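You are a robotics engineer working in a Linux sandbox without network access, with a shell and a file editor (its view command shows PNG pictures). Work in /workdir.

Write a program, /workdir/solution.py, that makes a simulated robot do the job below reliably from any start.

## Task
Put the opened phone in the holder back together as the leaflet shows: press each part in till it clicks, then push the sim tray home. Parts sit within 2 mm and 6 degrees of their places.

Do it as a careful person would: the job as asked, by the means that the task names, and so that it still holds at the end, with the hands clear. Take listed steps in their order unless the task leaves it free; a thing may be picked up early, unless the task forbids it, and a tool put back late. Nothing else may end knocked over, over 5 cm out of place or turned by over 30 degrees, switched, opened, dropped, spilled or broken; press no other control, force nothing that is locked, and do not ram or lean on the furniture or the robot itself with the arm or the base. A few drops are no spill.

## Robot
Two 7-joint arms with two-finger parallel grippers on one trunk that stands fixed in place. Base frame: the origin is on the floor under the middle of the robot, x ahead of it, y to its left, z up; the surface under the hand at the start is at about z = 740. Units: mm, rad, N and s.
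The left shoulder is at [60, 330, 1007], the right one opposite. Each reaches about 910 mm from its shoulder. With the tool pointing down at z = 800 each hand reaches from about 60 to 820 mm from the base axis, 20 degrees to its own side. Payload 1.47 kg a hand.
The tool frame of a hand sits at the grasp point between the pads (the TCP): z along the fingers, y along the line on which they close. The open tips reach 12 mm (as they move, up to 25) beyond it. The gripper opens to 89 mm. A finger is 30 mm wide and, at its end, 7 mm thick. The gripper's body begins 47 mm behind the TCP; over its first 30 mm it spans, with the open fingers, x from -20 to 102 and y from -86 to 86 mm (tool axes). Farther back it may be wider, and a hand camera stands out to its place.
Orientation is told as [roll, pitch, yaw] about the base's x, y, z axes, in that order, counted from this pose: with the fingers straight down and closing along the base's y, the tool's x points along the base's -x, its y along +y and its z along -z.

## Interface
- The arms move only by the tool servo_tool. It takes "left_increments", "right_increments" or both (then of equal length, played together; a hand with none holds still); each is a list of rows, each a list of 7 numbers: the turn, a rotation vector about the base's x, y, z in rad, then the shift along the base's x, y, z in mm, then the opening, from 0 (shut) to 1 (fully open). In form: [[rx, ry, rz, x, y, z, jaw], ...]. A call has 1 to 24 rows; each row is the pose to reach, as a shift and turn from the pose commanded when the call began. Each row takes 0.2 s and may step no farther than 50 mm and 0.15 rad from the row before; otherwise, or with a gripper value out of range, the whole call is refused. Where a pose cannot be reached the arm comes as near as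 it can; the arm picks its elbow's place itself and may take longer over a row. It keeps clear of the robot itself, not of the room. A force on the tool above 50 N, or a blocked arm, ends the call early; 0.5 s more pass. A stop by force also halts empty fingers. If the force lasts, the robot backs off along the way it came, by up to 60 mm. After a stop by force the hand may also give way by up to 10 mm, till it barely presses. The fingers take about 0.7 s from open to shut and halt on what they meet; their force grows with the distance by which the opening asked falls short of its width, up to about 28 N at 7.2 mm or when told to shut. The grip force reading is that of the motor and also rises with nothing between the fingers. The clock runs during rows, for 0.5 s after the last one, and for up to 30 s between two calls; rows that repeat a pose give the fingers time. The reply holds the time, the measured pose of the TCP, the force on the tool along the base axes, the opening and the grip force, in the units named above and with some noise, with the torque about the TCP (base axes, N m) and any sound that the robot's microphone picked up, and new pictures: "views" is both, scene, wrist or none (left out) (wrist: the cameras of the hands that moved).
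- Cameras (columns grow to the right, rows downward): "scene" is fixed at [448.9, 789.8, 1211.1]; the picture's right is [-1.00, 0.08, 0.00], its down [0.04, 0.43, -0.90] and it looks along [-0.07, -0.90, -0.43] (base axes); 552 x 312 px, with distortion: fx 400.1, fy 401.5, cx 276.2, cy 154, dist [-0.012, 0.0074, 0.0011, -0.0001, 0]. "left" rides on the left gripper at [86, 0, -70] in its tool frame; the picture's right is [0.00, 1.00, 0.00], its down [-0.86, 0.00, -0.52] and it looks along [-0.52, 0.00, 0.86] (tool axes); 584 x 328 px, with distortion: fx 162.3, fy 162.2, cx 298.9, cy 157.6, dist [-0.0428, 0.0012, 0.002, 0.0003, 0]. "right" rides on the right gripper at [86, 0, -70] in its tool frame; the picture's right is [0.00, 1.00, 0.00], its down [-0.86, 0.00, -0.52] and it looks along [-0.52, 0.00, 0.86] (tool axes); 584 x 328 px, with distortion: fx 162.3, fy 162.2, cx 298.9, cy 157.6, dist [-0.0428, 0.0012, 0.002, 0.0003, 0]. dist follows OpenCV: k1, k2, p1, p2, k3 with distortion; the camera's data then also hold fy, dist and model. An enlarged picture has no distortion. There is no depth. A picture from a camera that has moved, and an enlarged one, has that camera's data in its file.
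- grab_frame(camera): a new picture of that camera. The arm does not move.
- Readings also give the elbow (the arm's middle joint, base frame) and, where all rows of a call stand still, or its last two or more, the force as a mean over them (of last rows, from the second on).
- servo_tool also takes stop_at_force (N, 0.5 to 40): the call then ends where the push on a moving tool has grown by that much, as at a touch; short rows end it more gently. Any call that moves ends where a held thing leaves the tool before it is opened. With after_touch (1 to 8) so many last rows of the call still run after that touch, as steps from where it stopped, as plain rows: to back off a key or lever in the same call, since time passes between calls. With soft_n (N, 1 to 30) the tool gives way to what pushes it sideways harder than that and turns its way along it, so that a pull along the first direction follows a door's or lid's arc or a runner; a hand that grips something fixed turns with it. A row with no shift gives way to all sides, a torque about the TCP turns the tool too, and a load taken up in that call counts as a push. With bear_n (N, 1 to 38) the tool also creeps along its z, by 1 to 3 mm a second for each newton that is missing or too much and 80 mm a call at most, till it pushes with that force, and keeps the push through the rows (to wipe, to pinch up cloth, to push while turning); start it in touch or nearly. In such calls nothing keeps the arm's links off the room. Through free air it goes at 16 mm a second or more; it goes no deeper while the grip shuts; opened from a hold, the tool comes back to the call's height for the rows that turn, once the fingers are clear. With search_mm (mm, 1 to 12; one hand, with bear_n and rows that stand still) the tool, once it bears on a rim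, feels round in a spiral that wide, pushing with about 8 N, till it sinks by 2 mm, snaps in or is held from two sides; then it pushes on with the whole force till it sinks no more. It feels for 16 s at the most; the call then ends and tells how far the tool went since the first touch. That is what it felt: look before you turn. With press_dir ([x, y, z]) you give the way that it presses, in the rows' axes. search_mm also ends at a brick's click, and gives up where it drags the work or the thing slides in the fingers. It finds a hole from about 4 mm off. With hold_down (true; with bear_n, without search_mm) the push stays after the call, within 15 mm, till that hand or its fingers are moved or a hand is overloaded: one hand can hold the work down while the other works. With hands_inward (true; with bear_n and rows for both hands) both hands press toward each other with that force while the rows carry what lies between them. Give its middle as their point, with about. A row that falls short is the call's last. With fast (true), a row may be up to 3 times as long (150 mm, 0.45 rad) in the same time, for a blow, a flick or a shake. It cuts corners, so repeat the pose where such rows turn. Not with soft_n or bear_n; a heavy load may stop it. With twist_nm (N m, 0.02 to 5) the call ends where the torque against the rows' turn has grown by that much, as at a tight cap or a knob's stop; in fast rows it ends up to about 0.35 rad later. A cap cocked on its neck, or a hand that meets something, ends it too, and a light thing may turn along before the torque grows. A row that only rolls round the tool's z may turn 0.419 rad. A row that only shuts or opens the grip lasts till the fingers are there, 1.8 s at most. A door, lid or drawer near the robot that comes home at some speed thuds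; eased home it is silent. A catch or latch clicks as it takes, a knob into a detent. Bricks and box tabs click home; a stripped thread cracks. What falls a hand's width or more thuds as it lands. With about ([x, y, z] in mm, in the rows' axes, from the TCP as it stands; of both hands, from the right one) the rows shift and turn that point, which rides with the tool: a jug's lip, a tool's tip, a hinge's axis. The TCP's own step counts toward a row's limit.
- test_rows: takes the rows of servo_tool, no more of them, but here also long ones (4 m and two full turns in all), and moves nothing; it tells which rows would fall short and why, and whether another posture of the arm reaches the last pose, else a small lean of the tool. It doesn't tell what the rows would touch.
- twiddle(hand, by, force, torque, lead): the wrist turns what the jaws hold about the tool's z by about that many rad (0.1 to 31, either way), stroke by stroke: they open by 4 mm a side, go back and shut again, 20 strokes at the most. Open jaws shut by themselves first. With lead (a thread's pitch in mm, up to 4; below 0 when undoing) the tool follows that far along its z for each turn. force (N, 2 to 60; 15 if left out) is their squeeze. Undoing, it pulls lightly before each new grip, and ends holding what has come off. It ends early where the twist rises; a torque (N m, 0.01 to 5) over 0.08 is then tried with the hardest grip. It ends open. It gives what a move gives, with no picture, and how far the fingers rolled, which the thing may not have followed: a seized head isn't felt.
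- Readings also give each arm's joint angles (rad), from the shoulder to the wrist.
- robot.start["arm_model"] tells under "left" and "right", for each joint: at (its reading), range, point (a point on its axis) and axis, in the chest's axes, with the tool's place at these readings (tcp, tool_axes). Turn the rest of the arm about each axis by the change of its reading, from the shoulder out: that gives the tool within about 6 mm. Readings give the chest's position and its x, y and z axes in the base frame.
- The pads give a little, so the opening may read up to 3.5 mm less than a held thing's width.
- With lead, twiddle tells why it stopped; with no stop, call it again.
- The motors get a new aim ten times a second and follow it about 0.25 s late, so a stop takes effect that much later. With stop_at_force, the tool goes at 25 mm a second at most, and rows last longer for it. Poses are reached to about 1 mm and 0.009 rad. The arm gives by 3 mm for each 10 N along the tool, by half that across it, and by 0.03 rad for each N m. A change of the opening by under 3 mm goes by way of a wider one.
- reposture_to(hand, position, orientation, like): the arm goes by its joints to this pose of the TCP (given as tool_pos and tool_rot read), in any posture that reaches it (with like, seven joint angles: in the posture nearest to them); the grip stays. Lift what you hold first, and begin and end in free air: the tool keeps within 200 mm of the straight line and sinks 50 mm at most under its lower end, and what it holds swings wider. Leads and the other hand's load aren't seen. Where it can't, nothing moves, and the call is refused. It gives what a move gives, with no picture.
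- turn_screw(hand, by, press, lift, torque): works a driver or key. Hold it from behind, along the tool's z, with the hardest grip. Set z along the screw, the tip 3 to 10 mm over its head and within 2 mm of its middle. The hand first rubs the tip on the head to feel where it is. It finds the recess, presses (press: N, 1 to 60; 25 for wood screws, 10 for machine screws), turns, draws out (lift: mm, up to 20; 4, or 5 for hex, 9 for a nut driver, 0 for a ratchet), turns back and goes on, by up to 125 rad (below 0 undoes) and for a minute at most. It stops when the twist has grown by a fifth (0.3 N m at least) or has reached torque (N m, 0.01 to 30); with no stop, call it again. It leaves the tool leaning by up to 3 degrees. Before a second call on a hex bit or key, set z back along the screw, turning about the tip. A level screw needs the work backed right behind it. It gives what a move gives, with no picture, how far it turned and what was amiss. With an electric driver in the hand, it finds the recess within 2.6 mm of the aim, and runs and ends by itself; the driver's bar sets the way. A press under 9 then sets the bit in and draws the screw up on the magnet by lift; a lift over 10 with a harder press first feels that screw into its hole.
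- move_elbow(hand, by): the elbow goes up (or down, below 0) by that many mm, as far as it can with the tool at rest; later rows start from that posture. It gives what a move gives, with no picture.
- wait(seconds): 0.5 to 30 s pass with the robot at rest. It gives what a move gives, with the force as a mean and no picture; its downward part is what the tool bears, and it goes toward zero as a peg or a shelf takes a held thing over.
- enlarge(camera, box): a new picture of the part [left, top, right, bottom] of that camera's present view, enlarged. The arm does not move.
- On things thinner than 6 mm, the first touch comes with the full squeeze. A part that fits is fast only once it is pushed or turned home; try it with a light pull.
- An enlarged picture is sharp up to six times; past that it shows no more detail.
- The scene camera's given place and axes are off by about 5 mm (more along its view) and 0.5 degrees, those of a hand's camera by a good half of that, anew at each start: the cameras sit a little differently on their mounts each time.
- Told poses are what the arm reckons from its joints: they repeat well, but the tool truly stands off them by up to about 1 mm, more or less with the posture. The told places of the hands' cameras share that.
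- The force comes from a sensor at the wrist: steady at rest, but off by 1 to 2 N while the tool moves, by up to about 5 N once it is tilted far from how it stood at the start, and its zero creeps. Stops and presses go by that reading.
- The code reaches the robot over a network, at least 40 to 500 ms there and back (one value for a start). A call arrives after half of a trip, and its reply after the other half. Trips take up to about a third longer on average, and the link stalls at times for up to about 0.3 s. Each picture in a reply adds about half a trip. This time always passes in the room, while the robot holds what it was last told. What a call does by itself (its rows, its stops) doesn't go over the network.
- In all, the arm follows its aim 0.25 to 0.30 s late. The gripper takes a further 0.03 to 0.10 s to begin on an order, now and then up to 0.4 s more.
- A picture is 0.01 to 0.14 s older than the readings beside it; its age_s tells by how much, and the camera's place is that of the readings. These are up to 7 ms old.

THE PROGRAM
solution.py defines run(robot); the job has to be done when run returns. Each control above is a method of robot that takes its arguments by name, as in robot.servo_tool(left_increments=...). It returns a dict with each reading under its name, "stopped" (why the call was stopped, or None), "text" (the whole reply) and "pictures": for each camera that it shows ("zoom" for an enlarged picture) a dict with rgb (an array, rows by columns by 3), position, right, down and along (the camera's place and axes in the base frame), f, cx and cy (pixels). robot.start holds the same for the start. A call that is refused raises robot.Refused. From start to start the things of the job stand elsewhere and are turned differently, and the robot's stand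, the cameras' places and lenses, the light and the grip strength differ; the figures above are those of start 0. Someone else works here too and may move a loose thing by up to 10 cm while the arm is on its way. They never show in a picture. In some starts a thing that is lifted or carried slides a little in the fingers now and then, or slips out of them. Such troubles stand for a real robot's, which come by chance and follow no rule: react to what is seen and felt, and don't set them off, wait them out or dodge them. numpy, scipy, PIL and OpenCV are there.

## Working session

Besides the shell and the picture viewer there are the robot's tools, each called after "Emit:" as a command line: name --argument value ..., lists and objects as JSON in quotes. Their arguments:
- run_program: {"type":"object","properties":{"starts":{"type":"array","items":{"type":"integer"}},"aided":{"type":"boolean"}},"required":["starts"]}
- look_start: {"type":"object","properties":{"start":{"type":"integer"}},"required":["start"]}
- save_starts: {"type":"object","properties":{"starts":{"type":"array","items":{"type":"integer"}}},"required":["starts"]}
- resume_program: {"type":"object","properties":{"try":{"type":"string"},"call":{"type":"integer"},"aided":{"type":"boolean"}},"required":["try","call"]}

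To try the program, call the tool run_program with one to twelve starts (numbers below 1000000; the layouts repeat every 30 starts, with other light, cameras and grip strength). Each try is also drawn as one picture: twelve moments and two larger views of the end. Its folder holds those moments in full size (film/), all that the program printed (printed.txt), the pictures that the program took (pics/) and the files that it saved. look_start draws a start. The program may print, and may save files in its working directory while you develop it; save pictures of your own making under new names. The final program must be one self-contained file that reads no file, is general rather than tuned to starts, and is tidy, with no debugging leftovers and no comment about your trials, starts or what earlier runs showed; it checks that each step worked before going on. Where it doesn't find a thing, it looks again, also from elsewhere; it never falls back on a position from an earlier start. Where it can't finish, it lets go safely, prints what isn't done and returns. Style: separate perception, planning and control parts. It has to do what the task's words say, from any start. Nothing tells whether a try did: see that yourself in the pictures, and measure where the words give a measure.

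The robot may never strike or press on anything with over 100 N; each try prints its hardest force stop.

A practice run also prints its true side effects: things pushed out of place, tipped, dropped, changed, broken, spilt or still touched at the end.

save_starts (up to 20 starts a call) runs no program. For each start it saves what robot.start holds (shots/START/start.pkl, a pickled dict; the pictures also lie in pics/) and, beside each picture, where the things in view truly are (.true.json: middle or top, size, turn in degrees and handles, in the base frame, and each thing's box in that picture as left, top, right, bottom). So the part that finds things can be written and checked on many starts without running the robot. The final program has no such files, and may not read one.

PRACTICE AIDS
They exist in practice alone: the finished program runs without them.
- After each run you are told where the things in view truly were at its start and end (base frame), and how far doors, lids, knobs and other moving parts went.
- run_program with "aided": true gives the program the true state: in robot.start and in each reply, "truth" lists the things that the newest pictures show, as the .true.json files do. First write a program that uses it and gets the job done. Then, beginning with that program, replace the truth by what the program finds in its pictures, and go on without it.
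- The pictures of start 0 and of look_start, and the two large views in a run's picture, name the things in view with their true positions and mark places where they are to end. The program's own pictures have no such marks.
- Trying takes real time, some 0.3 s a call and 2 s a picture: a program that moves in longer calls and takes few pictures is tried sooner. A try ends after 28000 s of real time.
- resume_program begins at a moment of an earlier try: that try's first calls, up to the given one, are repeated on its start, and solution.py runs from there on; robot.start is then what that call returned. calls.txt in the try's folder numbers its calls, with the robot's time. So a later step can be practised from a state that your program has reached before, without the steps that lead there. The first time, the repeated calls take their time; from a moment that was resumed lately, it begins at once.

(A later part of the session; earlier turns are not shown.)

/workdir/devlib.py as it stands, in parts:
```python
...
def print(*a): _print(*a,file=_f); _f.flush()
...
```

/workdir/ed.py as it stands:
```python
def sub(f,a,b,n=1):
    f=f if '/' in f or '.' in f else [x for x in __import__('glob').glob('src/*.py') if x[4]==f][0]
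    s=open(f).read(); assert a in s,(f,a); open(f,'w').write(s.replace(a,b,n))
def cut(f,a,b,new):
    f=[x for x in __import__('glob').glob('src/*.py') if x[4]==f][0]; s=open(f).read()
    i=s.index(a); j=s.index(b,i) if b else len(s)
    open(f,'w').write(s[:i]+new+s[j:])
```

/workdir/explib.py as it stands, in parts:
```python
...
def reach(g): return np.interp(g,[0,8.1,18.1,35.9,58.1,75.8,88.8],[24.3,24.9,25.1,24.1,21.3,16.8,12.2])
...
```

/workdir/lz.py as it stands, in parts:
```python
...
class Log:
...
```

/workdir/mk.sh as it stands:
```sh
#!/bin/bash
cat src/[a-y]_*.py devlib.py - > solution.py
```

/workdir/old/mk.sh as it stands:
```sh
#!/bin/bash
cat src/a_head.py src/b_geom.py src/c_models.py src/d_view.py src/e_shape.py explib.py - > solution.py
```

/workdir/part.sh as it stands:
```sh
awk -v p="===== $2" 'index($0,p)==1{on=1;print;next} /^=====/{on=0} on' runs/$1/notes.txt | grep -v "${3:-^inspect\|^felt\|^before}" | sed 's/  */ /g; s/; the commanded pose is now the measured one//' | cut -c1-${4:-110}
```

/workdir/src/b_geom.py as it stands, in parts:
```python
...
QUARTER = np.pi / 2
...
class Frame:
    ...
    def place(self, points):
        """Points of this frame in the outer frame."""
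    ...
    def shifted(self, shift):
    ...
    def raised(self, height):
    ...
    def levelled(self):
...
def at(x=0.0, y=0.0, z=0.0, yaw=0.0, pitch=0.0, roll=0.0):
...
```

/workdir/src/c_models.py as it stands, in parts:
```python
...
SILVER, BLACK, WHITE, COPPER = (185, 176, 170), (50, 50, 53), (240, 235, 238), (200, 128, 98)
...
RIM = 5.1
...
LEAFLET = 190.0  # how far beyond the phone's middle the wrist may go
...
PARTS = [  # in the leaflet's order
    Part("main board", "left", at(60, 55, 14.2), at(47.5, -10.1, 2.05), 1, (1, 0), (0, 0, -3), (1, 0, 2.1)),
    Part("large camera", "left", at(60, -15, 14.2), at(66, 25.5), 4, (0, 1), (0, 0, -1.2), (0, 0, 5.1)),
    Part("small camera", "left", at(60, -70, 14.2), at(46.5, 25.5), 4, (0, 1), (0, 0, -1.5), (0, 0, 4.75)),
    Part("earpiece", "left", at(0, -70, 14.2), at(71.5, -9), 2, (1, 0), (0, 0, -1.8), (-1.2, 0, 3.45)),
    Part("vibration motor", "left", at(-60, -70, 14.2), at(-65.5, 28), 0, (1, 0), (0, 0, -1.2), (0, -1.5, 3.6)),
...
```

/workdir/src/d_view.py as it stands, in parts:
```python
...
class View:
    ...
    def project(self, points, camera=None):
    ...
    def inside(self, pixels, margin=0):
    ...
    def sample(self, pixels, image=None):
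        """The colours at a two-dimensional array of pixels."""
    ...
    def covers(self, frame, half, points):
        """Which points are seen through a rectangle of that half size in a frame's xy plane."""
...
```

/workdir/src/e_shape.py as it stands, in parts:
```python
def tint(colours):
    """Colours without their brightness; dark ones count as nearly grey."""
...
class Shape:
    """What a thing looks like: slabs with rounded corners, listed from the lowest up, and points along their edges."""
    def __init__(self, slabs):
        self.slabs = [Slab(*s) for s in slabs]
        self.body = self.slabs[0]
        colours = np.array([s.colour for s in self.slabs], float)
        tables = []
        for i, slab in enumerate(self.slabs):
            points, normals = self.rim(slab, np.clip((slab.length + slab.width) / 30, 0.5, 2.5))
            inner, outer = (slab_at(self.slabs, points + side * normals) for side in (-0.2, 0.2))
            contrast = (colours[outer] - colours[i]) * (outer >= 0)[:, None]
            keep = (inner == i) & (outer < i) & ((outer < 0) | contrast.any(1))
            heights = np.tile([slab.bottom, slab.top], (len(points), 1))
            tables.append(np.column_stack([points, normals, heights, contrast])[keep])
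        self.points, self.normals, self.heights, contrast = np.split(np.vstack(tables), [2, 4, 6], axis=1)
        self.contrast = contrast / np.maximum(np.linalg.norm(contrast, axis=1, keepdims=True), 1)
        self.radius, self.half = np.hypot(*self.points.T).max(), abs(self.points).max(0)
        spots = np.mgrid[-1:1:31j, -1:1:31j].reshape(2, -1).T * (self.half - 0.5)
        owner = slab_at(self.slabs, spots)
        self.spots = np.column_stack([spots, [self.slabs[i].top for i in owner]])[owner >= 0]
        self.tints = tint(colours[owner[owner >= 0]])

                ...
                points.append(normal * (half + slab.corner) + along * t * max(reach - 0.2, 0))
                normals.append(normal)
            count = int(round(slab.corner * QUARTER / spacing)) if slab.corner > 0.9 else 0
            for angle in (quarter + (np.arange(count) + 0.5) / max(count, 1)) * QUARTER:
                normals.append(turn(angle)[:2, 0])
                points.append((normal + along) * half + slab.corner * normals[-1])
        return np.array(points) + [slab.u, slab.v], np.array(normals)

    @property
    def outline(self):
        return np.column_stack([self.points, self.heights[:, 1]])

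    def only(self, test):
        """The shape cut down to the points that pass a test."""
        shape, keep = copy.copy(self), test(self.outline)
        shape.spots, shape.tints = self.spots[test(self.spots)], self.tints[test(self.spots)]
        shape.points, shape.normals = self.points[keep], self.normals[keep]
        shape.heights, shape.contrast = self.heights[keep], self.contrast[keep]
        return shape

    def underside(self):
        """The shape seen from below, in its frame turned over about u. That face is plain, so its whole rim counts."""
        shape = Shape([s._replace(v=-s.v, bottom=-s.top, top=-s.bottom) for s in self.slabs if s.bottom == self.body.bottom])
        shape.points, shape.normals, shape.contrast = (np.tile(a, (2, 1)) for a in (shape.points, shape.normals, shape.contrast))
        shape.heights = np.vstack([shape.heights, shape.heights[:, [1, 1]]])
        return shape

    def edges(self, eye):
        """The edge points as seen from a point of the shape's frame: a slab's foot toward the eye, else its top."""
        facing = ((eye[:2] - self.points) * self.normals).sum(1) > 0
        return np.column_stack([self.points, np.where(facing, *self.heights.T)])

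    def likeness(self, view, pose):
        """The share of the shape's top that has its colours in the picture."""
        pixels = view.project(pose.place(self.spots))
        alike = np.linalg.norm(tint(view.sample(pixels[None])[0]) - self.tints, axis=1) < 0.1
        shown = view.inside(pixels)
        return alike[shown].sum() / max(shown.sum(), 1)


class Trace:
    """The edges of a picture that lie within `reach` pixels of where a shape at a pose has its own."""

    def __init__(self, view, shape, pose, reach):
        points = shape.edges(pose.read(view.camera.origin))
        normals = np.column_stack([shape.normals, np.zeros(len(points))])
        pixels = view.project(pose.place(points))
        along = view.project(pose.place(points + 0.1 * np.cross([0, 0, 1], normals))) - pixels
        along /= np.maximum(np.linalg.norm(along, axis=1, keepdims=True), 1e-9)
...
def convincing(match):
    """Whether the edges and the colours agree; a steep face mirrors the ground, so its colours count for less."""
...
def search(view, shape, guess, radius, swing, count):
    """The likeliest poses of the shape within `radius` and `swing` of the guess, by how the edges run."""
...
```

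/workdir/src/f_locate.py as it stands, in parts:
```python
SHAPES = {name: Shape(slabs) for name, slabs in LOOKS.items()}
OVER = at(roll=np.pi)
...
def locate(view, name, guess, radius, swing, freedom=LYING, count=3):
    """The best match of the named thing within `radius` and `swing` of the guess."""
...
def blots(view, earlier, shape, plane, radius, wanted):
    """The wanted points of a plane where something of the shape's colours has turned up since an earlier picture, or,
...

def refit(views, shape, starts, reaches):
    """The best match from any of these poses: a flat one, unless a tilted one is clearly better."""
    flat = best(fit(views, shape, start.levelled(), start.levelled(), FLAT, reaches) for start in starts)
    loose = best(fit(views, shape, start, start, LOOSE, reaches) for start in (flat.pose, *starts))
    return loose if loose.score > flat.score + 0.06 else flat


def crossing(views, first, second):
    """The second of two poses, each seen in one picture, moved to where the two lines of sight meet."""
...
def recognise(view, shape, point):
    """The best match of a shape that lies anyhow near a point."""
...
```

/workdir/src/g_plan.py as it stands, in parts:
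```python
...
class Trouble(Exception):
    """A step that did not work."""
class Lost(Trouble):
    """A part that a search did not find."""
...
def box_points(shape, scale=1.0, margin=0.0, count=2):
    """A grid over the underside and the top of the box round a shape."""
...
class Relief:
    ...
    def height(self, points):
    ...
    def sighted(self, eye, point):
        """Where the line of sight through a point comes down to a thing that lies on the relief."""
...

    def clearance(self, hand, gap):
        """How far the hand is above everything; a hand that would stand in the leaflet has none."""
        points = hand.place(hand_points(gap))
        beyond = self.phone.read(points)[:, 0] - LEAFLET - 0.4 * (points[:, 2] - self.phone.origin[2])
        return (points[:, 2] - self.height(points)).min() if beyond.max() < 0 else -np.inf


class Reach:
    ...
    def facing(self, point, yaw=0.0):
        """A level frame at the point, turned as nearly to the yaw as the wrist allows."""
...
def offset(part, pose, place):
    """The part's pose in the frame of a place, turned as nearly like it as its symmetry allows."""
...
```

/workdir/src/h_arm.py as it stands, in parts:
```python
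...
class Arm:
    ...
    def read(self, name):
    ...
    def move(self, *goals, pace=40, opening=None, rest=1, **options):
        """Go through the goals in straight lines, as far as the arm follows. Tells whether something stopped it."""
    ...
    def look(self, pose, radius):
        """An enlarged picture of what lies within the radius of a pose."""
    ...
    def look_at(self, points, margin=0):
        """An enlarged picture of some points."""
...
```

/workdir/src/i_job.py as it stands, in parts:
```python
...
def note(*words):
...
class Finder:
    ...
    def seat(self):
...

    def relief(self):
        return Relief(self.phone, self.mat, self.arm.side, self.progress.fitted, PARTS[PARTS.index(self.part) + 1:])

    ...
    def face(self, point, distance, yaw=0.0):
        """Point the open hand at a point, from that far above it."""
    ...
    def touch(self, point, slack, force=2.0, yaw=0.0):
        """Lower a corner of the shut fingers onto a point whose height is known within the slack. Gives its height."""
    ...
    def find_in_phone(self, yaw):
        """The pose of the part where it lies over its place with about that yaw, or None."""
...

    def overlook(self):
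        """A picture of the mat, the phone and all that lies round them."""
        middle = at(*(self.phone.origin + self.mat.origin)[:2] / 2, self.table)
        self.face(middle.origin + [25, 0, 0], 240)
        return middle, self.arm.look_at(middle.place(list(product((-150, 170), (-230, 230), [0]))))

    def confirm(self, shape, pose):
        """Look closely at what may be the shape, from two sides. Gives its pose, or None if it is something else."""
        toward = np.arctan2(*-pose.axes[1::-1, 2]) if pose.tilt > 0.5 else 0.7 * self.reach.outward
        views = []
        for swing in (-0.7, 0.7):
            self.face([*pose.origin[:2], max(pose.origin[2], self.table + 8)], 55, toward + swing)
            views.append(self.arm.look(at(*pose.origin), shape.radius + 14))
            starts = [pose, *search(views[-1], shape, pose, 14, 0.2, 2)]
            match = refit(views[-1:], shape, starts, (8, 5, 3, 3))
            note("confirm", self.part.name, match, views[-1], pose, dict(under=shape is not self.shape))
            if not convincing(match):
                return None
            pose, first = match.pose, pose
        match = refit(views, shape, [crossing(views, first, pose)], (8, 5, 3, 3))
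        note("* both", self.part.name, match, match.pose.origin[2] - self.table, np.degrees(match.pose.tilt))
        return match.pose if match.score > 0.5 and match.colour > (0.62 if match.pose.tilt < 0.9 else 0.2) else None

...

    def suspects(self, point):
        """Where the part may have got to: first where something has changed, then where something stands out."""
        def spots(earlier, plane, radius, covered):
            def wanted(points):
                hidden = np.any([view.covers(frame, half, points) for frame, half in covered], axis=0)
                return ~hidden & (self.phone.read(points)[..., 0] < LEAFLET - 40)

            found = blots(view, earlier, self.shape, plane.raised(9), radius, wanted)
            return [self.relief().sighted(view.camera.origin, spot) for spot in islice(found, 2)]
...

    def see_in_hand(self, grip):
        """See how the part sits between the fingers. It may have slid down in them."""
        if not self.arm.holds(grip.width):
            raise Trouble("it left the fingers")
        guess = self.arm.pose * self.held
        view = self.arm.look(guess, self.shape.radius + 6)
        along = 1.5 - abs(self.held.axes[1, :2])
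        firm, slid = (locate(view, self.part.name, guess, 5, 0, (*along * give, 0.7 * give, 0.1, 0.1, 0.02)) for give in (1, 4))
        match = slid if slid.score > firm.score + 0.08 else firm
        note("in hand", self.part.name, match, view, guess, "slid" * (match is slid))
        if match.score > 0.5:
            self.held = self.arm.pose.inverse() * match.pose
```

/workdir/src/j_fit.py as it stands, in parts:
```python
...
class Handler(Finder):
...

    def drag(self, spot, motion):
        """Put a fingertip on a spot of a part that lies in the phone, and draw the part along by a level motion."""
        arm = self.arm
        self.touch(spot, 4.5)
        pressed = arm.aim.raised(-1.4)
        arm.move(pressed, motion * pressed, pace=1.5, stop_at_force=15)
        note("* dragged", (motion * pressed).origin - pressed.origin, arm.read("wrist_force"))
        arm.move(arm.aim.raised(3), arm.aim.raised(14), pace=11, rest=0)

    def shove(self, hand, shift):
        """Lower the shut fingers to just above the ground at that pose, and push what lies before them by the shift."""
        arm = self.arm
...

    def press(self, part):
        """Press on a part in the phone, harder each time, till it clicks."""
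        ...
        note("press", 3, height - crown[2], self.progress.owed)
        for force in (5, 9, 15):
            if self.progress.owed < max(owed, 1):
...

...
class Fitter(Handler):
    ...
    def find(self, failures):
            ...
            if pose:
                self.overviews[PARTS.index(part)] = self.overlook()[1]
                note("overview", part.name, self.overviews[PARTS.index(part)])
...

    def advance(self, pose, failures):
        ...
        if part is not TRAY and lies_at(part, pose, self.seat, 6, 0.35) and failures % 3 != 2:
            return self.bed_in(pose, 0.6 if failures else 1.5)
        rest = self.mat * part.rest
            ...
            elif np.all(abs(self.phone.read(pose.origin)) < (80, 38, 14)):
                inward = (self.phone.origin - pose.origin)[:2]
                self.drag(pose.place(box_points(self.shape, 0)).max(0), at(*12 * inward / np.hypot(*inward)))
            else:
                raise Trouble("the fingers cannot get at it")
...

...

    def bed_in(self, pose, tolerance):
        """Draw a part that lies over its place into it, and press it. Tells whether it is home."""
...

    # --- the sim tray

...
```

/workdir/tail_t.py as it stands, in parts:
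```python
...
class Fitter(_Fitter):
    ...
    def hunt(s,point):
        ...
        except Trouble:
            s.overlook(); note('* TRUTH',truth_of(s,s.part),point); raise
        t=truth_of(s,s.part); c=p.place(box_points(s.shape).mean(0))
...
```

```bash
cd /workdir; cat > /tmp/e2.py <<'EOF'
from ed import *
sub('e','''        self.body = self.slabs[0]
''','''        self.body, self.plain = self.slabs[0], False
''')
cut('e','    def underside(self):','    def edges(self','''    def underside(self):
        """The shape seen from below, in its frame turned over about u. That face is plain, so its whole rim counts."""
        lowest = [s for s in self.slabs if s.bottom == self.body.bottom]
        back = Shape([s._replace(v=-s.v, bottom=-s.top, top=-s.bottom) for s in lowest])
        back.points, back.normals, back.contrast = (np.tile(a, (2, 1)) for a in (back.points, back.normals, back.contrast))
        back.heights, back.plain = np.vstack([back.heights, back.heights[:, [1, 1]]]), True
        return back

''')
cut('e','    def likeness(self','class Trace','''    def likeness(self, view, pose):
        """The share of the shape's top that has its colours in the picture; a plain back may also be dark grey."""
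        pixels = view.project(pose.place(self.spots))
        colours, shown = view.sample(pixels[None])[0], view.inside(pixels)
        alike = np.linalg.norm(tint(colours) - self.tints, axis=1) < 0.1
        dark = (np.linalg.norm(tint(colours) - tint(BLACK), axis=1) < 0.06) & (colours.mean(1) < 95)
        return (alike | dark & self.plain)[shown].sum() / max(shown.sum(), 1)


''')
sub('f','def refit(views','''def has_changed(views, points):
    """Whether two pictures differ at most of these points, or do not show them."""
    pixels = [view.project(points) for view in views]
    before, after = (np.sqrt(abs(view.sample(where[None])[0])) for view, where in zip(views, pixels))
    return not views[0].inside(pixels[0]).all() or np.median(np.linalg.norm(after - before, axis=1)) > 0.7


def refit(views''')
sub('g','''    def clearance(self, hand, gap):''','''    def hides(self, eye, points):
        """The share of the points that something hides from the eye."""
        rays = (eye - points) / (eye - points)[:, 2:]
        return np.any([self.height(points + up * rays) > points[:, 2] + up for up in range(5, 40, 2)], axis=0).mean()

    def clearance(self, hand, gap):''')
cut('i','    def confirm(self','    def suspects(self','''    def outlooks(self, points, yaws):
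        """The yaws for a look at the points, those with a free view first."""
        relief, eye = self.relief(), self.arm.eye.raised(55).origin
        eyes = {yaw: self.reach.facing(points.mean(0), yaw).place(eye) for yaw in yaws}
        return sorted(yaws, key=lambda yaw: max(relief.hides(eyes[yaw], points), 0.1))

    def confirm(self, shape, pose):
        """Look closely at what may be the shape, from two sides. Gives its pose, or None if it is something else."""
        if pose.tilt > 0.5:
            yaws = np.arctan2(*-pose.axes[1::-1, 2]) + np.array([-0.7, 0.7, 0])
        else:
            yaws = np.array([0, 1.4, 2.3, 3.2, 4.1]) * self.reach.outward
        views = []
        for yaw in self.outlooks(pose.place(shape.outline), yaws)[:2]:
            self.face([*pose.origin[:2], max(pose.origin[2], self.table + 8)], 55, yaw)
            views.append(self.arm.look(at(*pose.origin), shape.radius + 14))
            starts = [pose, *search(views[-1], shape, pose, 14, 0.2, 2)]
            match = refit(views[-1:], shape, starts, (8, 5, 3, 3))
            note("confirm", self.part.name, match, views[-1], pose, dict(under=shape is not self.shape))
            if not convincing(match):
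                return None
            pose, first = match.pose, pose
        match = refit(views, shape, [crossing(views, first, pose)], (8, 5, 3, 3))
        note("* both", self.part.name, match, match.pose.origin[2] - self.table, np.degrees(match.pose.tilt))
        return match.pose if match.score > 0.5 and match.colour > (0.62 if match.pose.tilt < 0.9 else 0.2) else None

    def identify(self, point, pair):
        """The pose of the part if it lies near the point, on its top, its back or its side; else None.

        An empty pocket looks much like a part's back, so that counts only where a pair of overviews shows a change.
        """
        for yaw in self.outlooks(point + box_points(self.shape, 0, 5), np.array([0, 2.1, 4.2]) * self.reach.outward):
            self.face([*point[:2], max(point[2], self.table + 8)], 55 + self.shape.radius / 2, yaw)
            view, scores = self.arm.look(at(*point), self.shape.radius + 18), [0]
            for shape, side in ((self.shape, at()), (self.shape.underside(), OVER)):
                match = recognise(view, shape, point)
                note("suspect", self.part.name, match, view, np.degrees(match.pose.tilt), dict(under=side is OVER, point=point))
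                pose = match.score > 0.68 and convincing(match) and self.confirm(shape, match.pose)
                if pose and (side is not OVER or not pair or has_changed(pair, pose.place(shape.spots))):
                    return pose * side
                scores.append(match.score * (match.colour > 0.1 and not pose))
            if max(scores) < 0.5:
                break
        return None

''')
cut('i','    def suspects(self','    def see_in_hand','''    def suspects(self, point, pair):
        """Where the part may have got to: first where something has changed, then where something stands out."""
        def spots(earlier, view, plane, radius, covered):
            def wanted(points):
                hidden = np.any([view.covers(frame, half, points) for frame, half in covered], axis=0)
                return ~hidden & (self.phone.read(points)[..., 0] < LEAFLET - 40)

            found = blots(view, earlier, self.shape, plane.raised(9), radius, wanted)
            return [self.relief().sighted(view.camera.origin, spot) for spot in islice(found, 2)]

        def pedestals(parts):
            return [(self.mat * part.rest, SHAPES[part.name].half + 3) for part in parts if part.side == self.arm.side]

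        index, phone = PARTS.index(self.part), (self.phone.raised(RIM), (84, 40))
        if pair:
            known = pedestals([self.part]) if index in self.overviews else [phone, *pedestals(PARTS[:index + 1])]
            yield from spots(*pair, self.middle, 300, known)
        for spot in (point, (self.mat * self.part.rest).origin):
            yield [*spot[:2], self.relief().height(spot)[0] + 2]
        bolts = [(self.phone * at(0, v, -20), (8, 8)) for v in (-72, 72)]
        for yaw in (QUARTER * self.reach.outward, 0):
            self.face([*point[:2], self.table], 260, yaw)
            view = self.arm.look(at(*point[:2], self.table), 200)
            note("hunt", self.part.name, view)
            yield from spots(None, view, at(*point[:2], self.table), 200, [phone, *bolts, *pedestals(PARTS[index + 1:])])

    def hunt(self, point):
        """The pose of the part, which was last known to be at a point."""
        pair, tried = None, []
        if self.overviews:
            pair = self.overviews.get(PARTS.index(self.part), self.overviews[min(self.overviews)]), self.overlook()
            note("hunt", self.part.name, pair[1])
            seen = locate(pair[1], f"{self.arm.side} mat", self.mat, 110, 0.6)
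            note("mat", seen, self.mat)
            if convincing(seen) and np.hypot(*(seen.pose.origin - self.mat.origin)[:2]) > 4:
                self.mat = seen.pose
        for spot in map(np.array, self.suspects(point, pair)):
            if all(np.linalg.norm((spot - other)[:2]) > 6 for other in tried):
                tried.append(spot)
                pose = self.identify(spot, pair)
                if pose:
                    return pose
        raise Lost("it is nowhere to be seen")

''')
cut('i','    def overlook(self','    def outlooks(self','''    def overlook(self):
        """A picture of the mat, the phone and all that lies round them."""
        self.face(self.middle.origin + [25, 0, 0], 240)
        return self.arm.look_at(self.middle.place(list(product((-150, 170), (-230, 230), [0]))))

''')
sub('i','''    def relief(self):''','''    @property
    def middle(self):
        return at(*(self.phone.origin + self.mat.origin)[:2] / 2, self.table)

    def relief(self):''')
sub('j','self.overlook()[1]','self.overlook()')
cut('j','    def drag(self','    def shove(self','''    def drag(self, spot, shift):
        """Put a fingertip on a spot of a part that lies in the phone, and draw the part along by a level shift."""
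        arm = self.arm
        self.touch(spot, 4.5)
        pressed = arm.aim.raised(-1.4)
        arm.move(pressed, pressed.shifted(shift * (1 + 0.7 / np.linalg.norm(shift))), pace=1.5, stop_at_force=8)
        note("* dragged", shift, arm.read("wrist_force"))
        arm.move(arm.aim.raised(3), arm.aim.raised(14), pace=11, rest=0)

''')
sub('j','''    def press(self, part):''','''    def press(self, part, forces=(5, 9)):''')
sub('j','for force in (5, 9, 15):','for force in forces:')
sub('j','return self.bed_in(pose, 0.6 if failures else 1.5)','return self.bed_in(pose, 0.6, (5, 9, 15)) if failures else self.bed_in(pose, 1.5, (5, 9))')
sub('j','''                inward = (self.phone.origin - pose.origin)[:2]
                self.drag(pose.place(box_points(self.shape, 0)).max(0), at(*12 * inward / np.hypot(*inward)))
''','''                inward = (self.phone.origin - pose.origin) * [1, 1, 0]
                self.drag(pose.place(box_points(self.shape, 0)).max(0), 12 * inward / np.linalg.norm(inward))
''')
cut('j','    def bed_in(self','    # --- the sim tray','''    def bed_in(self, pose, tolerance, forces):
        """Draw a part that lies over its place into it, by one end if it is askew, and press it till it is home."""
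        part = self.part
        spots = part.crown + np.outer((0, 1, -1), [max(0.35 * self.shape.body.length - 5, 0), 0, 0])
        for _ in range(4):
            local = offset(part, pose, self.seat).levelled()
            self.whereabouts, now = at(*self.seat.origin, pose.yaw - local.yaw), (self.seat * local).place(spots)
            shifts = (self.seat.place(spots) - now) * [1, 1, 0]
            sizes = np.linalg.norm(shifts, axis=1)
            if self.progress.owed <= 0 or sizes.max() < tolerance:
                break
            which = sizes.argmax() if np.linalg.norm(shifts[1] - shifts[2]) > 1.5 else 0
            self.drag(now[which], shifts[which])
            pose = self.find_in_phone(self.whereabouts.yaw)
            if pose is None:
                raise Trouble("it has gone astray")
        self.press(part, forces)
        self.refasten()
        if self.progress.owed > 0:
            raise Trouble("it does not click")
        return True

    def refasten(self):
        """Press again what has been heard to spring out, beginning with the parts nearest to the one in work."""
        def distance(part):
            return np.linalg.norm(np.maximum(abs(part.seat.read(self.part.seat.origin)[:2]) - SHAPES[part.name].half, 0))

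        for part in sorted(reversed(self.progress.fitted), key=distance):
            if 0 < self.progress.owed <= self.progress.pops:
                self.press(part)

''')
EOF
python /tmp/e2.py; cat > o_tmp.py <<'EOF'
from lz import *
L=Log('041_start3')
def d(a,b,i):
    e=L[i]; sh=SHAPES[e['name']].underside(); pts=e['pose'].place(sh.spots); v=[L[a]['view'],L[b]['view']]
    be,af=(np.sqrt(abs(w.sample(w.project(pts)[None])[0])) for w in v)
    print(i,e['name'],np.round(np.percentile(np.linalg.norm(af-be,axis=1),[25,50,75]),2),has_changed(v,pts),round(sh.likeness(e['view'],e['pose']),2))
for i in (37,40,52,53,54): d(34,36,i)
for i in (141,143,145,147,151): d(137,139,i)
EOF
python o_tmp.py
```

```text
37 earpiece [2.41 4.84 7.08] True 0.61
40 earpiece [1.2  3.03 6.99] True 0.44
52 earpiece [0.3  0.5  0.71] False 1.0
53 earpiece [0.31 0.5  0.78] False 1.0
54 earpiece [0.32 0.52 0.92] False 1.0
141 charging board [6.8  7.74 8.14] True 1.0
143 charging board [0.74 0.87 1.  ] True 0.05
145 charging board [0.71 0.8  0.9 ] True 0.0
147 charging board [1.36 3.22 4.18] True 1.0
151 charging board [3.66 4.22 4.93] True 1.0
```

```bash
cd /workdir; cat > /tmp/e3.py <<'EOF'
from ed import *
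sub('f','''    before, after = (np.sqrt(abs(view.sample(where[None])[0])) for view, where in zip(views, pixels))
    return not views[0].inside(pixels[0]).all() or np.median(np.linalg.norm(after - before, axis=1)) > 0.7''',
'''    before, after = (np.sqrt(abs(view.sample(where[None])[0]) / np.median(view.image)) for view, where in zip(views, pixels))
    return not views[0].inside(pixels[0]).all() or np.median(np.linalg.norm(after - before, axis=1)) > 0.075''')
EOF
python /tmp/e3.py; sed -i 's/np.sqrt(abs(w.sample(w.project(pts)\[None\])\[0\]))/np.sqrt(abs(w.sample(w.project(pts)[None])[0])\/np.median(w.image))/; s/,\[25,50,75\]),2)/,[25,50,75]),3)/' o_tmp.py; python o_tmp.py; rm o_tmp.py; sed -i 's/s.overlook(); note/s.overlook(); note/' tail_t.py
```

```text
37 earpiece [0.18 0.33 0.49] True 0.61
40 earpiece [0.1  0.2  0.49] True 0.44
52 earpiece [0.01 0.03 0.05] False 1.0
53 earpiece [0.01 0.03 0.05] False 1.0
54 earpiece [0.01 0.03 0.05] False 1.0
141 charging board [0.55 0.62 0.65] True 1.0
143 charging board [0.01 0.01 0.02] False 0.05
145 charging board [0.01 0.01 0.01] False 0.0
147 charging board [0.06 0.21 0.28] True 1.0
151 charging board [0.23 0.27 0.37] True 1.0
```

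```bash
cd /workdir; (cat tail_t.py; echo "LIMIT=900") | ./mk.sh; python -c "import ast;ast.parse(open('solution.py').read())"
```

```text
(no output)
```

Emit:
run_program --starts '[121,124,127,139,147,130]' --aided true

```text
start 121: the program ran to its end; ended at 1096 s after 589 calls; force stops 0; side effects: none; picture: runs/042_start121/film.png
truly, at the start (base frame, mm): loaded sim tray middle [466.0, -288.0, 755.0], turned -70.0 degrees; green main board middle [587.0, 188.0, 755.0], turned -86.0 degrees; large silver camera middle [592.0, 118.0, 757.0], turned -86.0 degrees; blue charging board middle [468.0, 180.0, 756.0], turned -86.0 degrees; grey loudspeaker middle [472.0, 110.0, 756.0], turned -86.0 degrees; silver phone battery middle [605.0, -242.0, 756.0], turned -70.0 degrees; orange ribbon link middle [529.0, 164.0, 754.0], turned 4.0 degrees; black board shield middle [522.0, -272.0, 755.0], turned -70.0 degrees; teal back cover middle [591.0, -374.0, 759.0], turned -70.0 degrees; opened teal phone middle [610.0, -100.0, 772.0], turned -90.0 degrees; blue large parts mat middle [574.0, -326.0, 750.0], turned -70.0 degrees; blue small parts mat middle [531.0, 129.0, 747.0], turned -86.0 degrees
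truly, at the end (base frame, mm): green main board middle [658.0, -109.0, 773.0], turned -90.0 degrees; large silver camera middle [676.0, -74.0, 773.0], turned -91.0 degrees; small gold camera middle [657.0, -74.0, 773.0], turned -89.0 degrees; black earpiece middle [682.0, -108.0, 772.0], turned -89.0 degrees; round vibration motor middle [545.0, -71.0, 772.0], turned -81.0 degrees; blue charging board middle [545.0, -95.0, 772.0], turned -90.0 degrees; grey loudspeaker middle [545.0, -123.0, 772.0], turned -91.0 degrees; silver phone battery middle [598.0, -99.0, 772.0], turned -90.0 degrees; orange ribbon link middle [597.0, -95.0, 774.0], turned -80.0 degrees; teal back cover middle [610.0, -99.0, 775.0], turned -90.0 degrees; blue large parts mat middle [574.0, -326.0, 750.0], turned -70.0 degrees; blue small parts mat middle [531.0, 129.0, 747.0], turned -86.0 degrees; opened teal phone middle [610.0, -99.0, 772.0], turned -90.0 degrees
FAILED []
real 873 s

start 124: the program ran to its end; ended at 893 s after 525 calls; force stops 0; side effects: none; picture: runs/042_start124/film.png
truly, at the start (base frame, mm): loaded sim tray middle [528.0, -232.0, 755.0], turned -89.0 degrees; green main board middle [684.0, 164.0, 755.0], turned -89.0 degrees; large silver camera middle [684.0, 94.0, 757.0], turned -89.0 degrees; blue charging board middle [564.0, 163.0, 756.0], turned -89.0 degrees; grey loudspeaker middle [564.0, 93.0, 756.0], turned -89.0 degrees; silver phone battery middle [674.0, -234.0, 756.0], turned -89.0 degrees; orange ribbon link middle [624.0, 144.0, 754.0], turned 1.0 degrees; black board shield middle [586.0, -235.0, 755.0], turned -89.0 degrees; teal back cover middle [618.0, -355.0, 759.0], turned -89.0 degrees; blue small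 parts mat middle [624.0, 109.0, 747.0], turned -89.0 degrees; opened teal phone middle [560.0, -100.0, 772.0], turned -90.0 degrees
truly, at the end (base frame, mm): green main board middle [607.0, -109.0, 773.0], turned -90.0 degrees; large silver camera middle [626.0, -74.0, 773.0], turned -90.0 degrees; small gold camera middle [606.0, -74.0, 773.0], turned -90.0 degrees; blue charging board middle [494.0, -95.0, 772.0], turned -89.0 degrees; grey loudspeaker middle [494.0, -123.0, 772.0], turned -90.0 degrees; orange ribbon link middle [546.0, -95.0, 774.0], turned -90.0 degrees; teal back cover middle [560.0, -100.0, 775.0], turned -90.0 degrees; blue large parts mat middle [617.0, -303.0, 750.0], turned -89.0 degrees; opened teal phone middle [560.0, -100.0, 772.0], turned -90.0 degrees; blue small parts mat middle [624.0, 109.0, 747.0], turned -89.0 degrees; phone leaflet middle [886.0, -173.0, 873.0], turned -86.0 degrees
FAILED []
real 729 s

start 127: the program ran to its end; ended at 847 s after 475 calls; force stops 0; side effects: none; picture: runs/042_start127/film.png
truly, at the start (base frame, mm): loaded sim tray middle [500.0, -275.0, 755.0], turned -94.0 degrees; green main board middle [638.0, 153.0, 755.0], turned -93.0 degrees; large silver camera middle [635.0, 83.0, 757.0], turned -93.0 degrees; small gold camera middle [632.0, 28.0, 756.0], turned -93.0 degrees; black earpiece middle [572.0, 31.0, 756.0], turned -93.0 degrees; blue charging board middle [519.0, 159.0, 756.0], turned -93.0 degrees; grey loudspeaker middle [515.0, 89.0, 756.0], turned -93.0 degrees; silver phone battery middle [645.0, -289.0, 756.0], turned -94.0 degrees; orange ribbon link middle [577.0, 136.0, 754.0], turned -3.0 degrees; black board shield middle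 [557.0, -283.0, 755.0], turned -94.0 degrees; teal back cover middle [579.0, -405.0, 759.0], turned -94.0 degrees; blue small parts mat middle [576.0, 101.0, 747.0], turned -93.0 degrees; opened teal phone middle [610.0, -100.0, 772.0], turned -90.0 degrees
truly, at the end (base frame, mm): green main board middle [658.0, -110.0, 773.0], turned -90.0 degrees; large silver camera middle [676.0, -74.0, 773.0], turned -92.0 degrees; small gold camera middle [657.0, -74.0, 773.0], turned -89.0 degrees; blue charging board middle [545.0, -95.0, 772.0], turned -90.0 degrees; grey loudspeaker middle [545.0, -123.0, 772.0], turned -90.0 degrees; orange ribbon link middle [597.0, -95.0, 774.0], turned -89.0 degrees; teal back cover middle [610.0, -100.0, 775.0], turned -90.0 degrees; blue large parts mat middle [582.0, -353.0, 750.0], turned -94.0 degrees; opened teal phone middle [610.0, -100.0, 772.0], turned -90.0 degrees; blue small parts mat middle [576.0, 101.0, 747.0], turned -93.0 degrees
FAILED []
real 672 s

start 139: the program ran to its end; ended at 1102 s after 513 calls; force stops 0; side effects: none; picture: runs/042_start139/film.png
truly, at the start (base frame, mm): loaded sim tray middle [571.0, -195.0, 755.0], turned -93.0 degrees; green main board middle [641.0, 262.0, 755.0], turned -70.0 degrees; large silver camera middle [664.0, 196.0, 757.0], turned -70.0 degrees; small gold camera middle [683.0, 145.0, 756.0], turned -70.0 degrees; black earpiece middle [626.0, 124.0, 756.0], turned -70.0 degrees; blue charging board middle [528.0, 222.0, 756.0], turned -70.0 degrees; grey loudspeaker middle [551.0, 156.0, 756.0], turned -70.0 degrees; silver phone battery middle [717.0, -208.0, 756.0], turned -93.0 degrees; orange ribbon link middle [591.0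, 223.0, 754.0], turned 20.0 degrees; black board shield middle [629.0, -203.0, 755.0], turned -93.0 degrees; teal back cover middle [652.0, -324.0, 759.0], turned -93.0 degrees; opened teal phone middle [660.0, 0.0, 772.0], turned -90.0 degrees; blue large parts mat middle [655.0, -272.0, 750.0], turned -93.0 degrees; blue small parts mat middle [603.0, 190.0, 747.0], turned -70.0 degrees
truly, at the end (base frame, mm): loaded sim tray middle [708.0, -23.0, 771.0], turned -90.0 degrees; green main board middle [708.0, -9.0, 773.0], turned -90.0 degrees; large silver camera middle [726.0, 26.0, 773.0], turned -88.0 degrees; small gold camera middle [707.0, 26.0, 773.0], turned -92.0 degrees; blue charging board middle [595.0, 5.0, 772.0], turned -89.0 degrees; grey loudspeaker middle [595.0, -23.0, 772.0], turned -89.0 degrees; orange ribbon link middle [647.0, 5.0, 774.0], turned -89.0 degrees; teal back cover middle [660.0, 0.0, 775.0], turned -90.0 degrees; blue large parts mat middle [655.0, -272.0, 750.0], turned -93.0 degrees; blue small parts mat middle [603.0, 190.0, 747.0], turned -70.0 degrees
FAILED []
real 840 s

start 147: the program ran to its end; ended at 1017 s after 525 calls; force stops 0; side effects: sp back is still touched; picture: runs/042_start147/film.png
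truly, at the start (base frame, mm): loaded sim tray middle [594.0, -88.0, 755.0], turned -113.0 degrees; green main board middle [756.0, 322.0, 755.0], turned -109.0 degrees; large silver camera middle [733.0, 256.0, 757.0], turned -109.0 degrees; small gold camera middle [715.0, 204.0, 756.0], turned -109.0 degrees; blue charging board middle [643.0, 361.0, 756.0], turned -109.0 degrees; grey loudspeaker middle [620.0, 295.0, 756.0], turned -109.0 degrees; silver phone battery middle [726.0, -150.0, 756.0], turned -113.0 degrees; orange ribbon link middle [693.0, 323.0, 754.0], turned -19.0 degrees; black board shield middle [645.0, -115.0, 755.0], turned -113.0 degrees; teal back cover middle [625.0, -237.0, 759.0], turned -113.0 degrees; opened teal phone middle [660.0, 50.0, 772.0], turned -90.0 degrees; blue large parts mat middle [646.0, -189.0, 750.0], turned -113.0 degrees
truly, at the end (base frame, mm): loaded sim tray middle [594.0, -88.0, 755.0], turned -113.0 degrees; green main board middle [708.0, 40.0, 773.0], turned -90.0 degrees; large silver camera middle [726.0, 76.0, 773.0], turned -90.0 degrees; small gold camera middle [707.0, 76.0, 773.0], turned -90.0 degrees; black earpiece middle [732.0, 41.0, 772.0], turned -91.0 degrees; round vibration motor middle [595.0, 78.0, 772.0], turned -89.0 degrees; blue charging board middle [595.0, 55.0, 772.0], turned -90.0 degrees; grey loudspeaker middle [595.0, 27.0, 772.0], turned -88.0 degrees; silver phone battery middle [648.0, 50.0, 772.0], turned -90.0 degrees; orange ribbon link middle [647.0, 55.0, 774.0], turned -90.0 degrees; black board shield middle [707.0, 40.0, 775.0], turned -86.0 degrees; teal back cover middle [660.0, 49.0, 793.0], turned -90.0 degrees; opened teal phone middle [660.0, 50.0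, 772.0], turned -90.0 degrees; blue large parts mat middle [646.0, -189.0, 750.0], turned -113.0 degrees; blue small parts mat middle [682.0, 290.0, 747.0], turned -109.0 degrees; phone leaflet middle [960.0, -14.0, 873.0], turned -86.0 degrees
FAILED ['TIME UP']
real 900 s

start 130: the program ran to its end; ended at 1084 s after 632 calls; force stops 0; side effects: none; picture: runs/042_start130/film.png
truly, at the start (base frame, mm): loaded sim tray middle [494.0, -186.0, 755.0], turned -91.0 degrees; green main board middle [565.0, 208.0, 755.0], turned -80.0 degrees; large silver camera middle [577.0, 139.0, 757.0], turned -80.0 degrees; small gold camera middle [587.0, 85.0, 756.0], turned -80.0 degrees; black earpiece middle [528.0, 75.0, 756.0], turned -80.0 degrees; blue charging board middle [447.0, 188.0, 756.0], turned -80.0 degrees; grey loudspeaker middle [459.0, 119.0, 756.0], turned -80.0 degrees; silver phone battery middle [640.0, -192.0, 756.0], turned -91.0 degrees; orange ribbon link middle [510.0, 178.0, 754.0], turned 10.0 degrees; black board shield middle [552.0, -191.0, 755.0], turned -91.0 degrees; teal back cover middle [580.0, -311.0, 759.0], turned -91.0 degrees; blue small parts mat middle [516.0, 144.0, 747.0], turned -80.0 degrees; opened teal phone middle [560.0, -50.0, 772.0], turned -90.0 degrees; blue large parts mat middle [581.0, -259.0, 750.0], turned -91.0 degrees
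truly, at the end (base frame, mm): loaded sim tray middle [494.0, -186.0, 755.0], turned -91.0 degrees; green main board middle [607.0, -60.0, 773.0], turned -89.0 degrees; large silver camera middle [626.0, -25.0, 773.0], turned -90.0 degrees; small gold camera middle [606.0, -25.0, 773.0], turned -86.0 degrees; black earpiece middle [631.0, -59.0, 772.0], turned -90.0 degrees; round vibration motor middle [494.0, -22.0, 772.0], turned -85.0 degrees; blue charging board middle [494.0, -46.0, 772.0], turned -90.0 degrees; grey loudspeaker middle [494.0, -73.0, 772.0], turned -89.0 degrees; silver phone battery middle [547.0, -50.0, 772.0], turned -90.0 degrees; orange ribbon link middle [546.0, -46.0, 774.0], turned -91.0 degrees; black board shield middle [607.0, -60.0, 775.0], turned -89.0 degrees; teal back cover middle [586.0, -249.0, 751.0], turned -93.0 degrees; blue large parts mat middle [581.0, -259.0, 750.0], turned -91.0 degrees; opened teal phone middle [560.0, -50.0, 772.0], turned -90.0 degrees; phone leaflet middle [857.0, -135.0, 873.0], turned -89.0 degrees; blue small parts mat middle [516.0, 144.0, 747.0], turned -80.0 degrees
FAILED ['TIME UP']
real 901 s
```

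```bash
cd /workdir; python st.py 042 14
```

```text
## 042_start121
   large cam | in hand large camera [ 2.2 -0. -1.6 0.2 -1.6 0. ] s0.86 c1.00 slid #10
   vibration | in phone vibration motor [-4.5 -0.8 0. 0. 20.7 3.2] s0.77 c0.80 #29
   vibration | * shoved [ 0.85 -14.98 0. ] [ 1.85 -16.78 4.14] [0.3 0.1 6.1]
   vibration | suspect vibration motor [ 534.5 -71. 781.3 -141.6] s0.53 c0.77 18.65 #31
   vibration | confirm vibration motor [ -0.5 -3. -2.6 14. -13.1 11. ] s0.66 c0.48 #34
   vibration | * both vibration motor [541.3 -71.3 774.5 57.7] s0.54 c0.41 35.02 0.01
   vibration | * both vibration motor [541.2 -71.1 771.6 168.8] s0.66 c0.81 32.13 15.69
   vibration | * found [-68.38 28.99 33.87] tilt 16 err [-0. -0. 0.] true tilt 16 369s
   vibration | * dragged [ 3.37 -1. -0. ] [0. 0.5 2.3]
   vibration | in phone vibration motor [ 1.7 -0.4 0. 0.9 -5. 1.3] s0.91 c0.86 #38
   vibration | * dragged [ 1.58 -0.67 -0. ] [-0.4 0.2 2.4]
   ribbon | in phone ribbon [-0.4 2. 0. -2. -0.4 9.4] s0.70 c0.83 #63
   ribbon | * dragged [ 0.77 -6.81 -0. ] [0.2 2. 3.2]
   ribbon | ! heard: pop
## 042_start124
   battery | in phone battery [ 1.5 -0.5 -0.7 -0.1 1. 0. ] s0.95 c1.00 #47
   battery | * dragged [-1.46 0.48 -0. ] [ 1.6 -1. 2.1]
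   sim tray | * overhang - 13.75 #74
   sim tray | * overhang - 0.00 #75
## 042_start127
   shield | in hand shield [-1.5 0.5 1.1 1.8 0.5 0. ] s0.52 c0.99 #58
   cover | in phone cover [-0. -1.4 0.6 -0.3 0.1 -0.1] s1.00 c0.88 #65
   sim tray | * overhang - 13.50 #72
   sim tray | * overhang - 0.00 #73
## 042_start130
   small cam | in phone small camera [-1.4 0.4 -0. -0.8 4. 5.8] s0.97 c0.93 #17
   small cam | press 9 1.10 0
   vibration | in phone vibration motor [-1.8 -0.8 0. 0.2 5.1 0.6] s0.95 c0.84 #29
   vibration | * dragged [ 1.83 0.77 -0. ] [0.4 0.3 2.1]
   ribbon | in phone ribbon [ 2.5 0.2 0. -3.3 1.1 -1.5] s0.56 c0.58 #54
   ribbon | * both ribbon [ 546.4 -45.8 776. -166.7] s0.93 c0.94 36.64 0.03
   ribbon | * found [-13.55 4.13 36.87] tilt 0 err [-1. 0. 1.] true tilt 0 545s
   ribbon | * dragged [-0.63 6.97 -0. ] [0. 0.1 2.9]
   ribbon | ! heard: pop
   ribbon | in phone ribbon [ 0.5 -2.1 -0. 1.6 0.3 9.7] s0.53 c0.85 #59
   ribbon | RETRY it has gone astray
   ribbon | in phone ribbon [-0.2 1.7 0.1 0.9 0.3 10.1] s0.58 c0.85 #60
   ribbon | * both ribbon [ 546.3 -45.1 774.6 -167.5] s0.86 c0.94 35.32 0.13
   ribbon | * found [-13.63 4.84 35.54] tilt 0 err [-1. -0. 1.] true tilt 1 570s
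## 042_start139
   small cam | in phone small camera [-0.1 -0.1 0.2 -1.1 0.1 -2.7] s0.99 c0.93 #17
   battery | in hand battery [ 0.1 -0.4 -2.2 -0.3 -0.1 0.3] s0.85 c0.98 #46
   shield | in hand shield [-2.2 -0.7 1.7 -1.6 1. -0.5] s0.50 c1.00 #58
   cover | in phone cover [ 2.5 -0.9 0.2 -0.6 1. -0. ] s0.93 c0.88 #65
   cover | * dragged [-2.51 0.88 -0. ] [ 2.1 -1.3 2.7]
   cover | in phone cover [ 2.5 -0.8 0.2 -0.6 1. 0.1] s0.94 c0.88 #66
   cover | * dragged [-2.53 0.75 -0. ] [ 2.1 -1.5 2.3]
   sim tray | * overhang - 14.25 #75
   sim tray | pushed -0.87 0.13
   sim tray | * overhang - 0.00 #76
## 042_start147
   earpiece | in phone earpiece [-1.5 -0. 0.3 0.1 -0.4 -0.6] s0.99 c0.92 #23
   charging  | in phone charging board [ 0.8 -0. 0.3 -1.3 5.5 -0.2] s0.60 c0.59 #35
   charging  | * both charging board [594. 54.8 772. -0.4] s0.64 c0.56 32.53 3.45
   charging  | suspect charging board [594.3 54.8 773.1 179.8] s0.82 c0.44 1.34 #40
   charging  | suspect charging board [593.9 55. 771. 0.1] s0.63 c0.40 0.01 #41
   charging  | suspect charging board [594. 54.6 772.9 179.9] s0.88 c0.14 0.01 #42
   charging  | * both charging board [594.2 54.9 771.8 -0.4] s0.66 c0.58 32.35 2.89
   charging  | confirm charging board [ 0.1 -0.4 0.5 -0. -0. 0.1] s0.86 c0.45 #47
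   charging  | suspect charging board [646.8 353.8 756.8 -22.5] s0.27 c0.66 7.89 #48
   charging  | suspect charging board [644.9 359. 752.9 -17.6] s0.25 c0.66 0.00 #50
   charging  | suspect charging board [641. 356.5 742.4 -19.1] s0.54 c1.00 0.00 #51
   charging  | suspect charging board [ 641.2 353.5 753.5 -120.9] s0.40 c0.66 93.50 #52
   charging  | suspect charging board [636.5 363.4 763.4 161.7] s0.31 c0.66 25.33 #54
   charging  | suspect charging board [645. 356.6 753.6 -18. ] s0.29 c0.66 5.88 #56
```

```bash
cd /workdir; for s in 121 130; do ./part.sh 042_start$s ribbon "^inspect\|^felt\|^suspect\|^confirm\|^blot\|^hunt\|^mat\|^overview" 100 | head -34; done; for s in 124 127 139 147; do ./part.sh 042_start$s ribbon "^inspect\|^felt\|^overview\|^before\|^appr\|^==" 100 | tr '\n' '|'; echo; done
```

```text
===== ribbon 633/573s
before grip ribbon [-0.2 -0.2 -0. 0. 0. -0.1] s0.78 c1.00 #60
grip 12.00 7.6 30
approach ribbon [ 0.1 -0.3 0.4 -0.2 0.1 0.1] s0.64 c0.92 [0.42 0.74 0.39] #61
in hand ribbon [-0. 0.1 -0.3 1.8 0. 0. ] s0.80 c0.83 #62
down True [-0.29 -0.35 -0. ] 2.44
down True [-0.19 0.45 -0. ] 2.34
down True [ 0.41 0.15 -0. ] 2.34
down True [ 0.01 0.25 -0. ] 2.34
in phone ribbon [-0.4 2. 0. -2. -0.4 9.4] s0.70 c0.83 #63
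 ! heard: snap
* dragged [ 0.77 -6.81 -0. ] [0.2 2. 3.2]
 ! heard: pop
in phone ribbon [-0.3 -0.2 0.1 -0. -0.1 11.3] s0.97 c0.99 #64
 ! heard: snap
* dragged [-0.26 5.89 -0. ] [-0.3 -1. 3.1]
 ! heard: pop
in phone ribbon [-0.4 0.7 -0.1 1.6 0.1 11.5] s0.98 c0.99 #65
 ! heard: snap
 ! heard: pop
* dragged [ 0.97 -6.54 -0. ] [-0.1 1.4 3.2]
in phone ribbon [-1.1 -2.9 -0. 1.1 -0.1 9.9] s0.98 c0.99 #66
 ! heard: snap
* dragged [ 0.65 7.9 -0. ] [-0.3 -1.2 4. ]
in phone ribbon [-0.5 0.5 -0.2 0.8 0.2 9.3] s0.99 c0.99 #67
press 3 0.68 0
 ! heard: pop
 ! heard: snap
press 3 0.98 0
===== ribbon 546/491s
before grip ribbon [-0.1 -0.3 0. 0. -0. -0.1] s0.81 c0.99 #51
grip 12.00 9.7 30
approach ribbon [ 0.1 0.5 -0.6 -0.1 0.2 -0.1] s0.65 c0.90 [0.26 0.56 0.51] #52
in hand ribbon [ 0.2 0.2 0.5 7. -0.8 0.1] s0.67 c0.62 #53
down True [ 0.2 0.09 -0. ] 3.84
in phone ribbon [ 2.5 0.2 0. -3.3 1.1 -1.5] s0.56 c0.58 #54
* both ribbon [ 546.4 -45.8 776. -166.7] s0.93 c0.94 36.64 0.03
* found [-13.55 4.13 36.87] tilt 0 err [-1. 0. 1.] true tilt 0 545s
 ! heard: snap
* dragged [-0.63 6.97 -0. ] [0. 0.1 2.9]
 ! heard: pop
in phone ribbon [ 0.5 -2.1 -0. 1.6 0.3 9.7] s0.53 c0.85 #59
RETRY it has gone astray
in phone ribbon [-0.2 1.7 0.1 0.9 0.3 10.1] s0.58 c0.85 #60
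* both ribbon [ 546.3 -45.1 774.6 -167.5] s0.86 c0.94 35.32 0.13
* found [-13.63 4.84 35.54] tilt 0 err [-1. -0. 1.] true tilt 1 570s
 ! heard: snap
* dragged [ 0.92 -6.98 -0. ] [0.5 2.6 3.3]
 ! heard: pop
in phone ribbon [ 0.2 -0. 0.1 0.8 0.4 10.9] s0.91 c0.99 #65
 ! heard: snap
 ! heard: pop
* dragged [ 0.75 -5.53 -0. ] [0.3 2. 2.9]
in phone ribbon [-0.4 4.3 -0.1 -0.9 -0.5 8.2] s0.93 c0.99 #66
* dragged [-0.68 8.54 -0. ] [ 0. -0.7 2.5]
in phone ribbon [-0.7 3.8 -0.1 -0.7 -0.3 8.2] s0.90 c0.99 #67
* dragged [-0.97 8.01 -0. ] [-0.7 -1. 2.7]
in phone ribbon [-0.6 3.8 -0.1 -0.6 -0.4 8.2] s0.90 c0.99 #68
press 3 1.00 1
press 5 0.90 1
press 9 0.90 1
press 15 0.90 1
press 3 1.40 1
grip 11.90 4.5 30|in hand ribbon [-0.2 -0.1 0.3 3. 0.2 0.1] s0.68 c0.93 #53|down True [-0.47 0.08 -0. ] 2.39|down True [ 0.13 -0.42 -0. ] 2.50|down True [ 0.13 0.68 -0. ] 2.59|down True [-0.37 -0.12 -0. ] 2.49|in phone ribbon [ 0.6 -0.2 0. -1.1 -0.5 -0. ] s0.88 c0.99 #54| ! heard: snap|press 3 0.23 0|
grip 11.80 9.7 30|in hand ribbon [-0.3 0.2 0.3 5.5 -0. 0. ] s0.73 c0.76 #52|down True [-0.18 0.32 -0. ] 4.05|in phone ribbon [ 0.5 -0.2 0.1 -0.3 -0.2 0.8] s0.90 c0.99 #53| ! heard: snap|press 3 0.21 0|
grip 11.90 7.8 30|in hand ribbon [ 0.4 0. 0.1 0.4 -1. -0.2] s0.80 c0.85 #52|down True [ 0.36 -0.03 -0. ] 2.25|in phone ribbon [ 0.1 -0.1 0. 0.2 -0. 0.4] s0.88 c0.99 #53| ! heard: snap|press 3 0.42 0|
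grip 12.00 10.4 30|in hand ribbon [ 0.2 0.2 -0.1 -1.9 -0. 0. ] s0.86 c0.80 #99|down True [-0.33 0.16 -0. ] 2.33|in phone ribbon [ 1.2 0.8 0.2 0.1 -0.5 -0.1] s0.94 c0.99 #100| ! heard: snap|press 3 0.75 0|
```

```bash
cd /workdir; python lz.py 042_start121 3 0.85 60 62 63 f; cp pics/a.png pics/a1.png; python lz.py 042_start130 3 0.85 51 53 54 f; python -c "
import cv2,numpy as np
cv2.imwrite('pics/a.png',np.vstack([cv2.imread('pics/a1.png'),cv2.imread('pics/a.png')]))"
```

```text
(no output)
```

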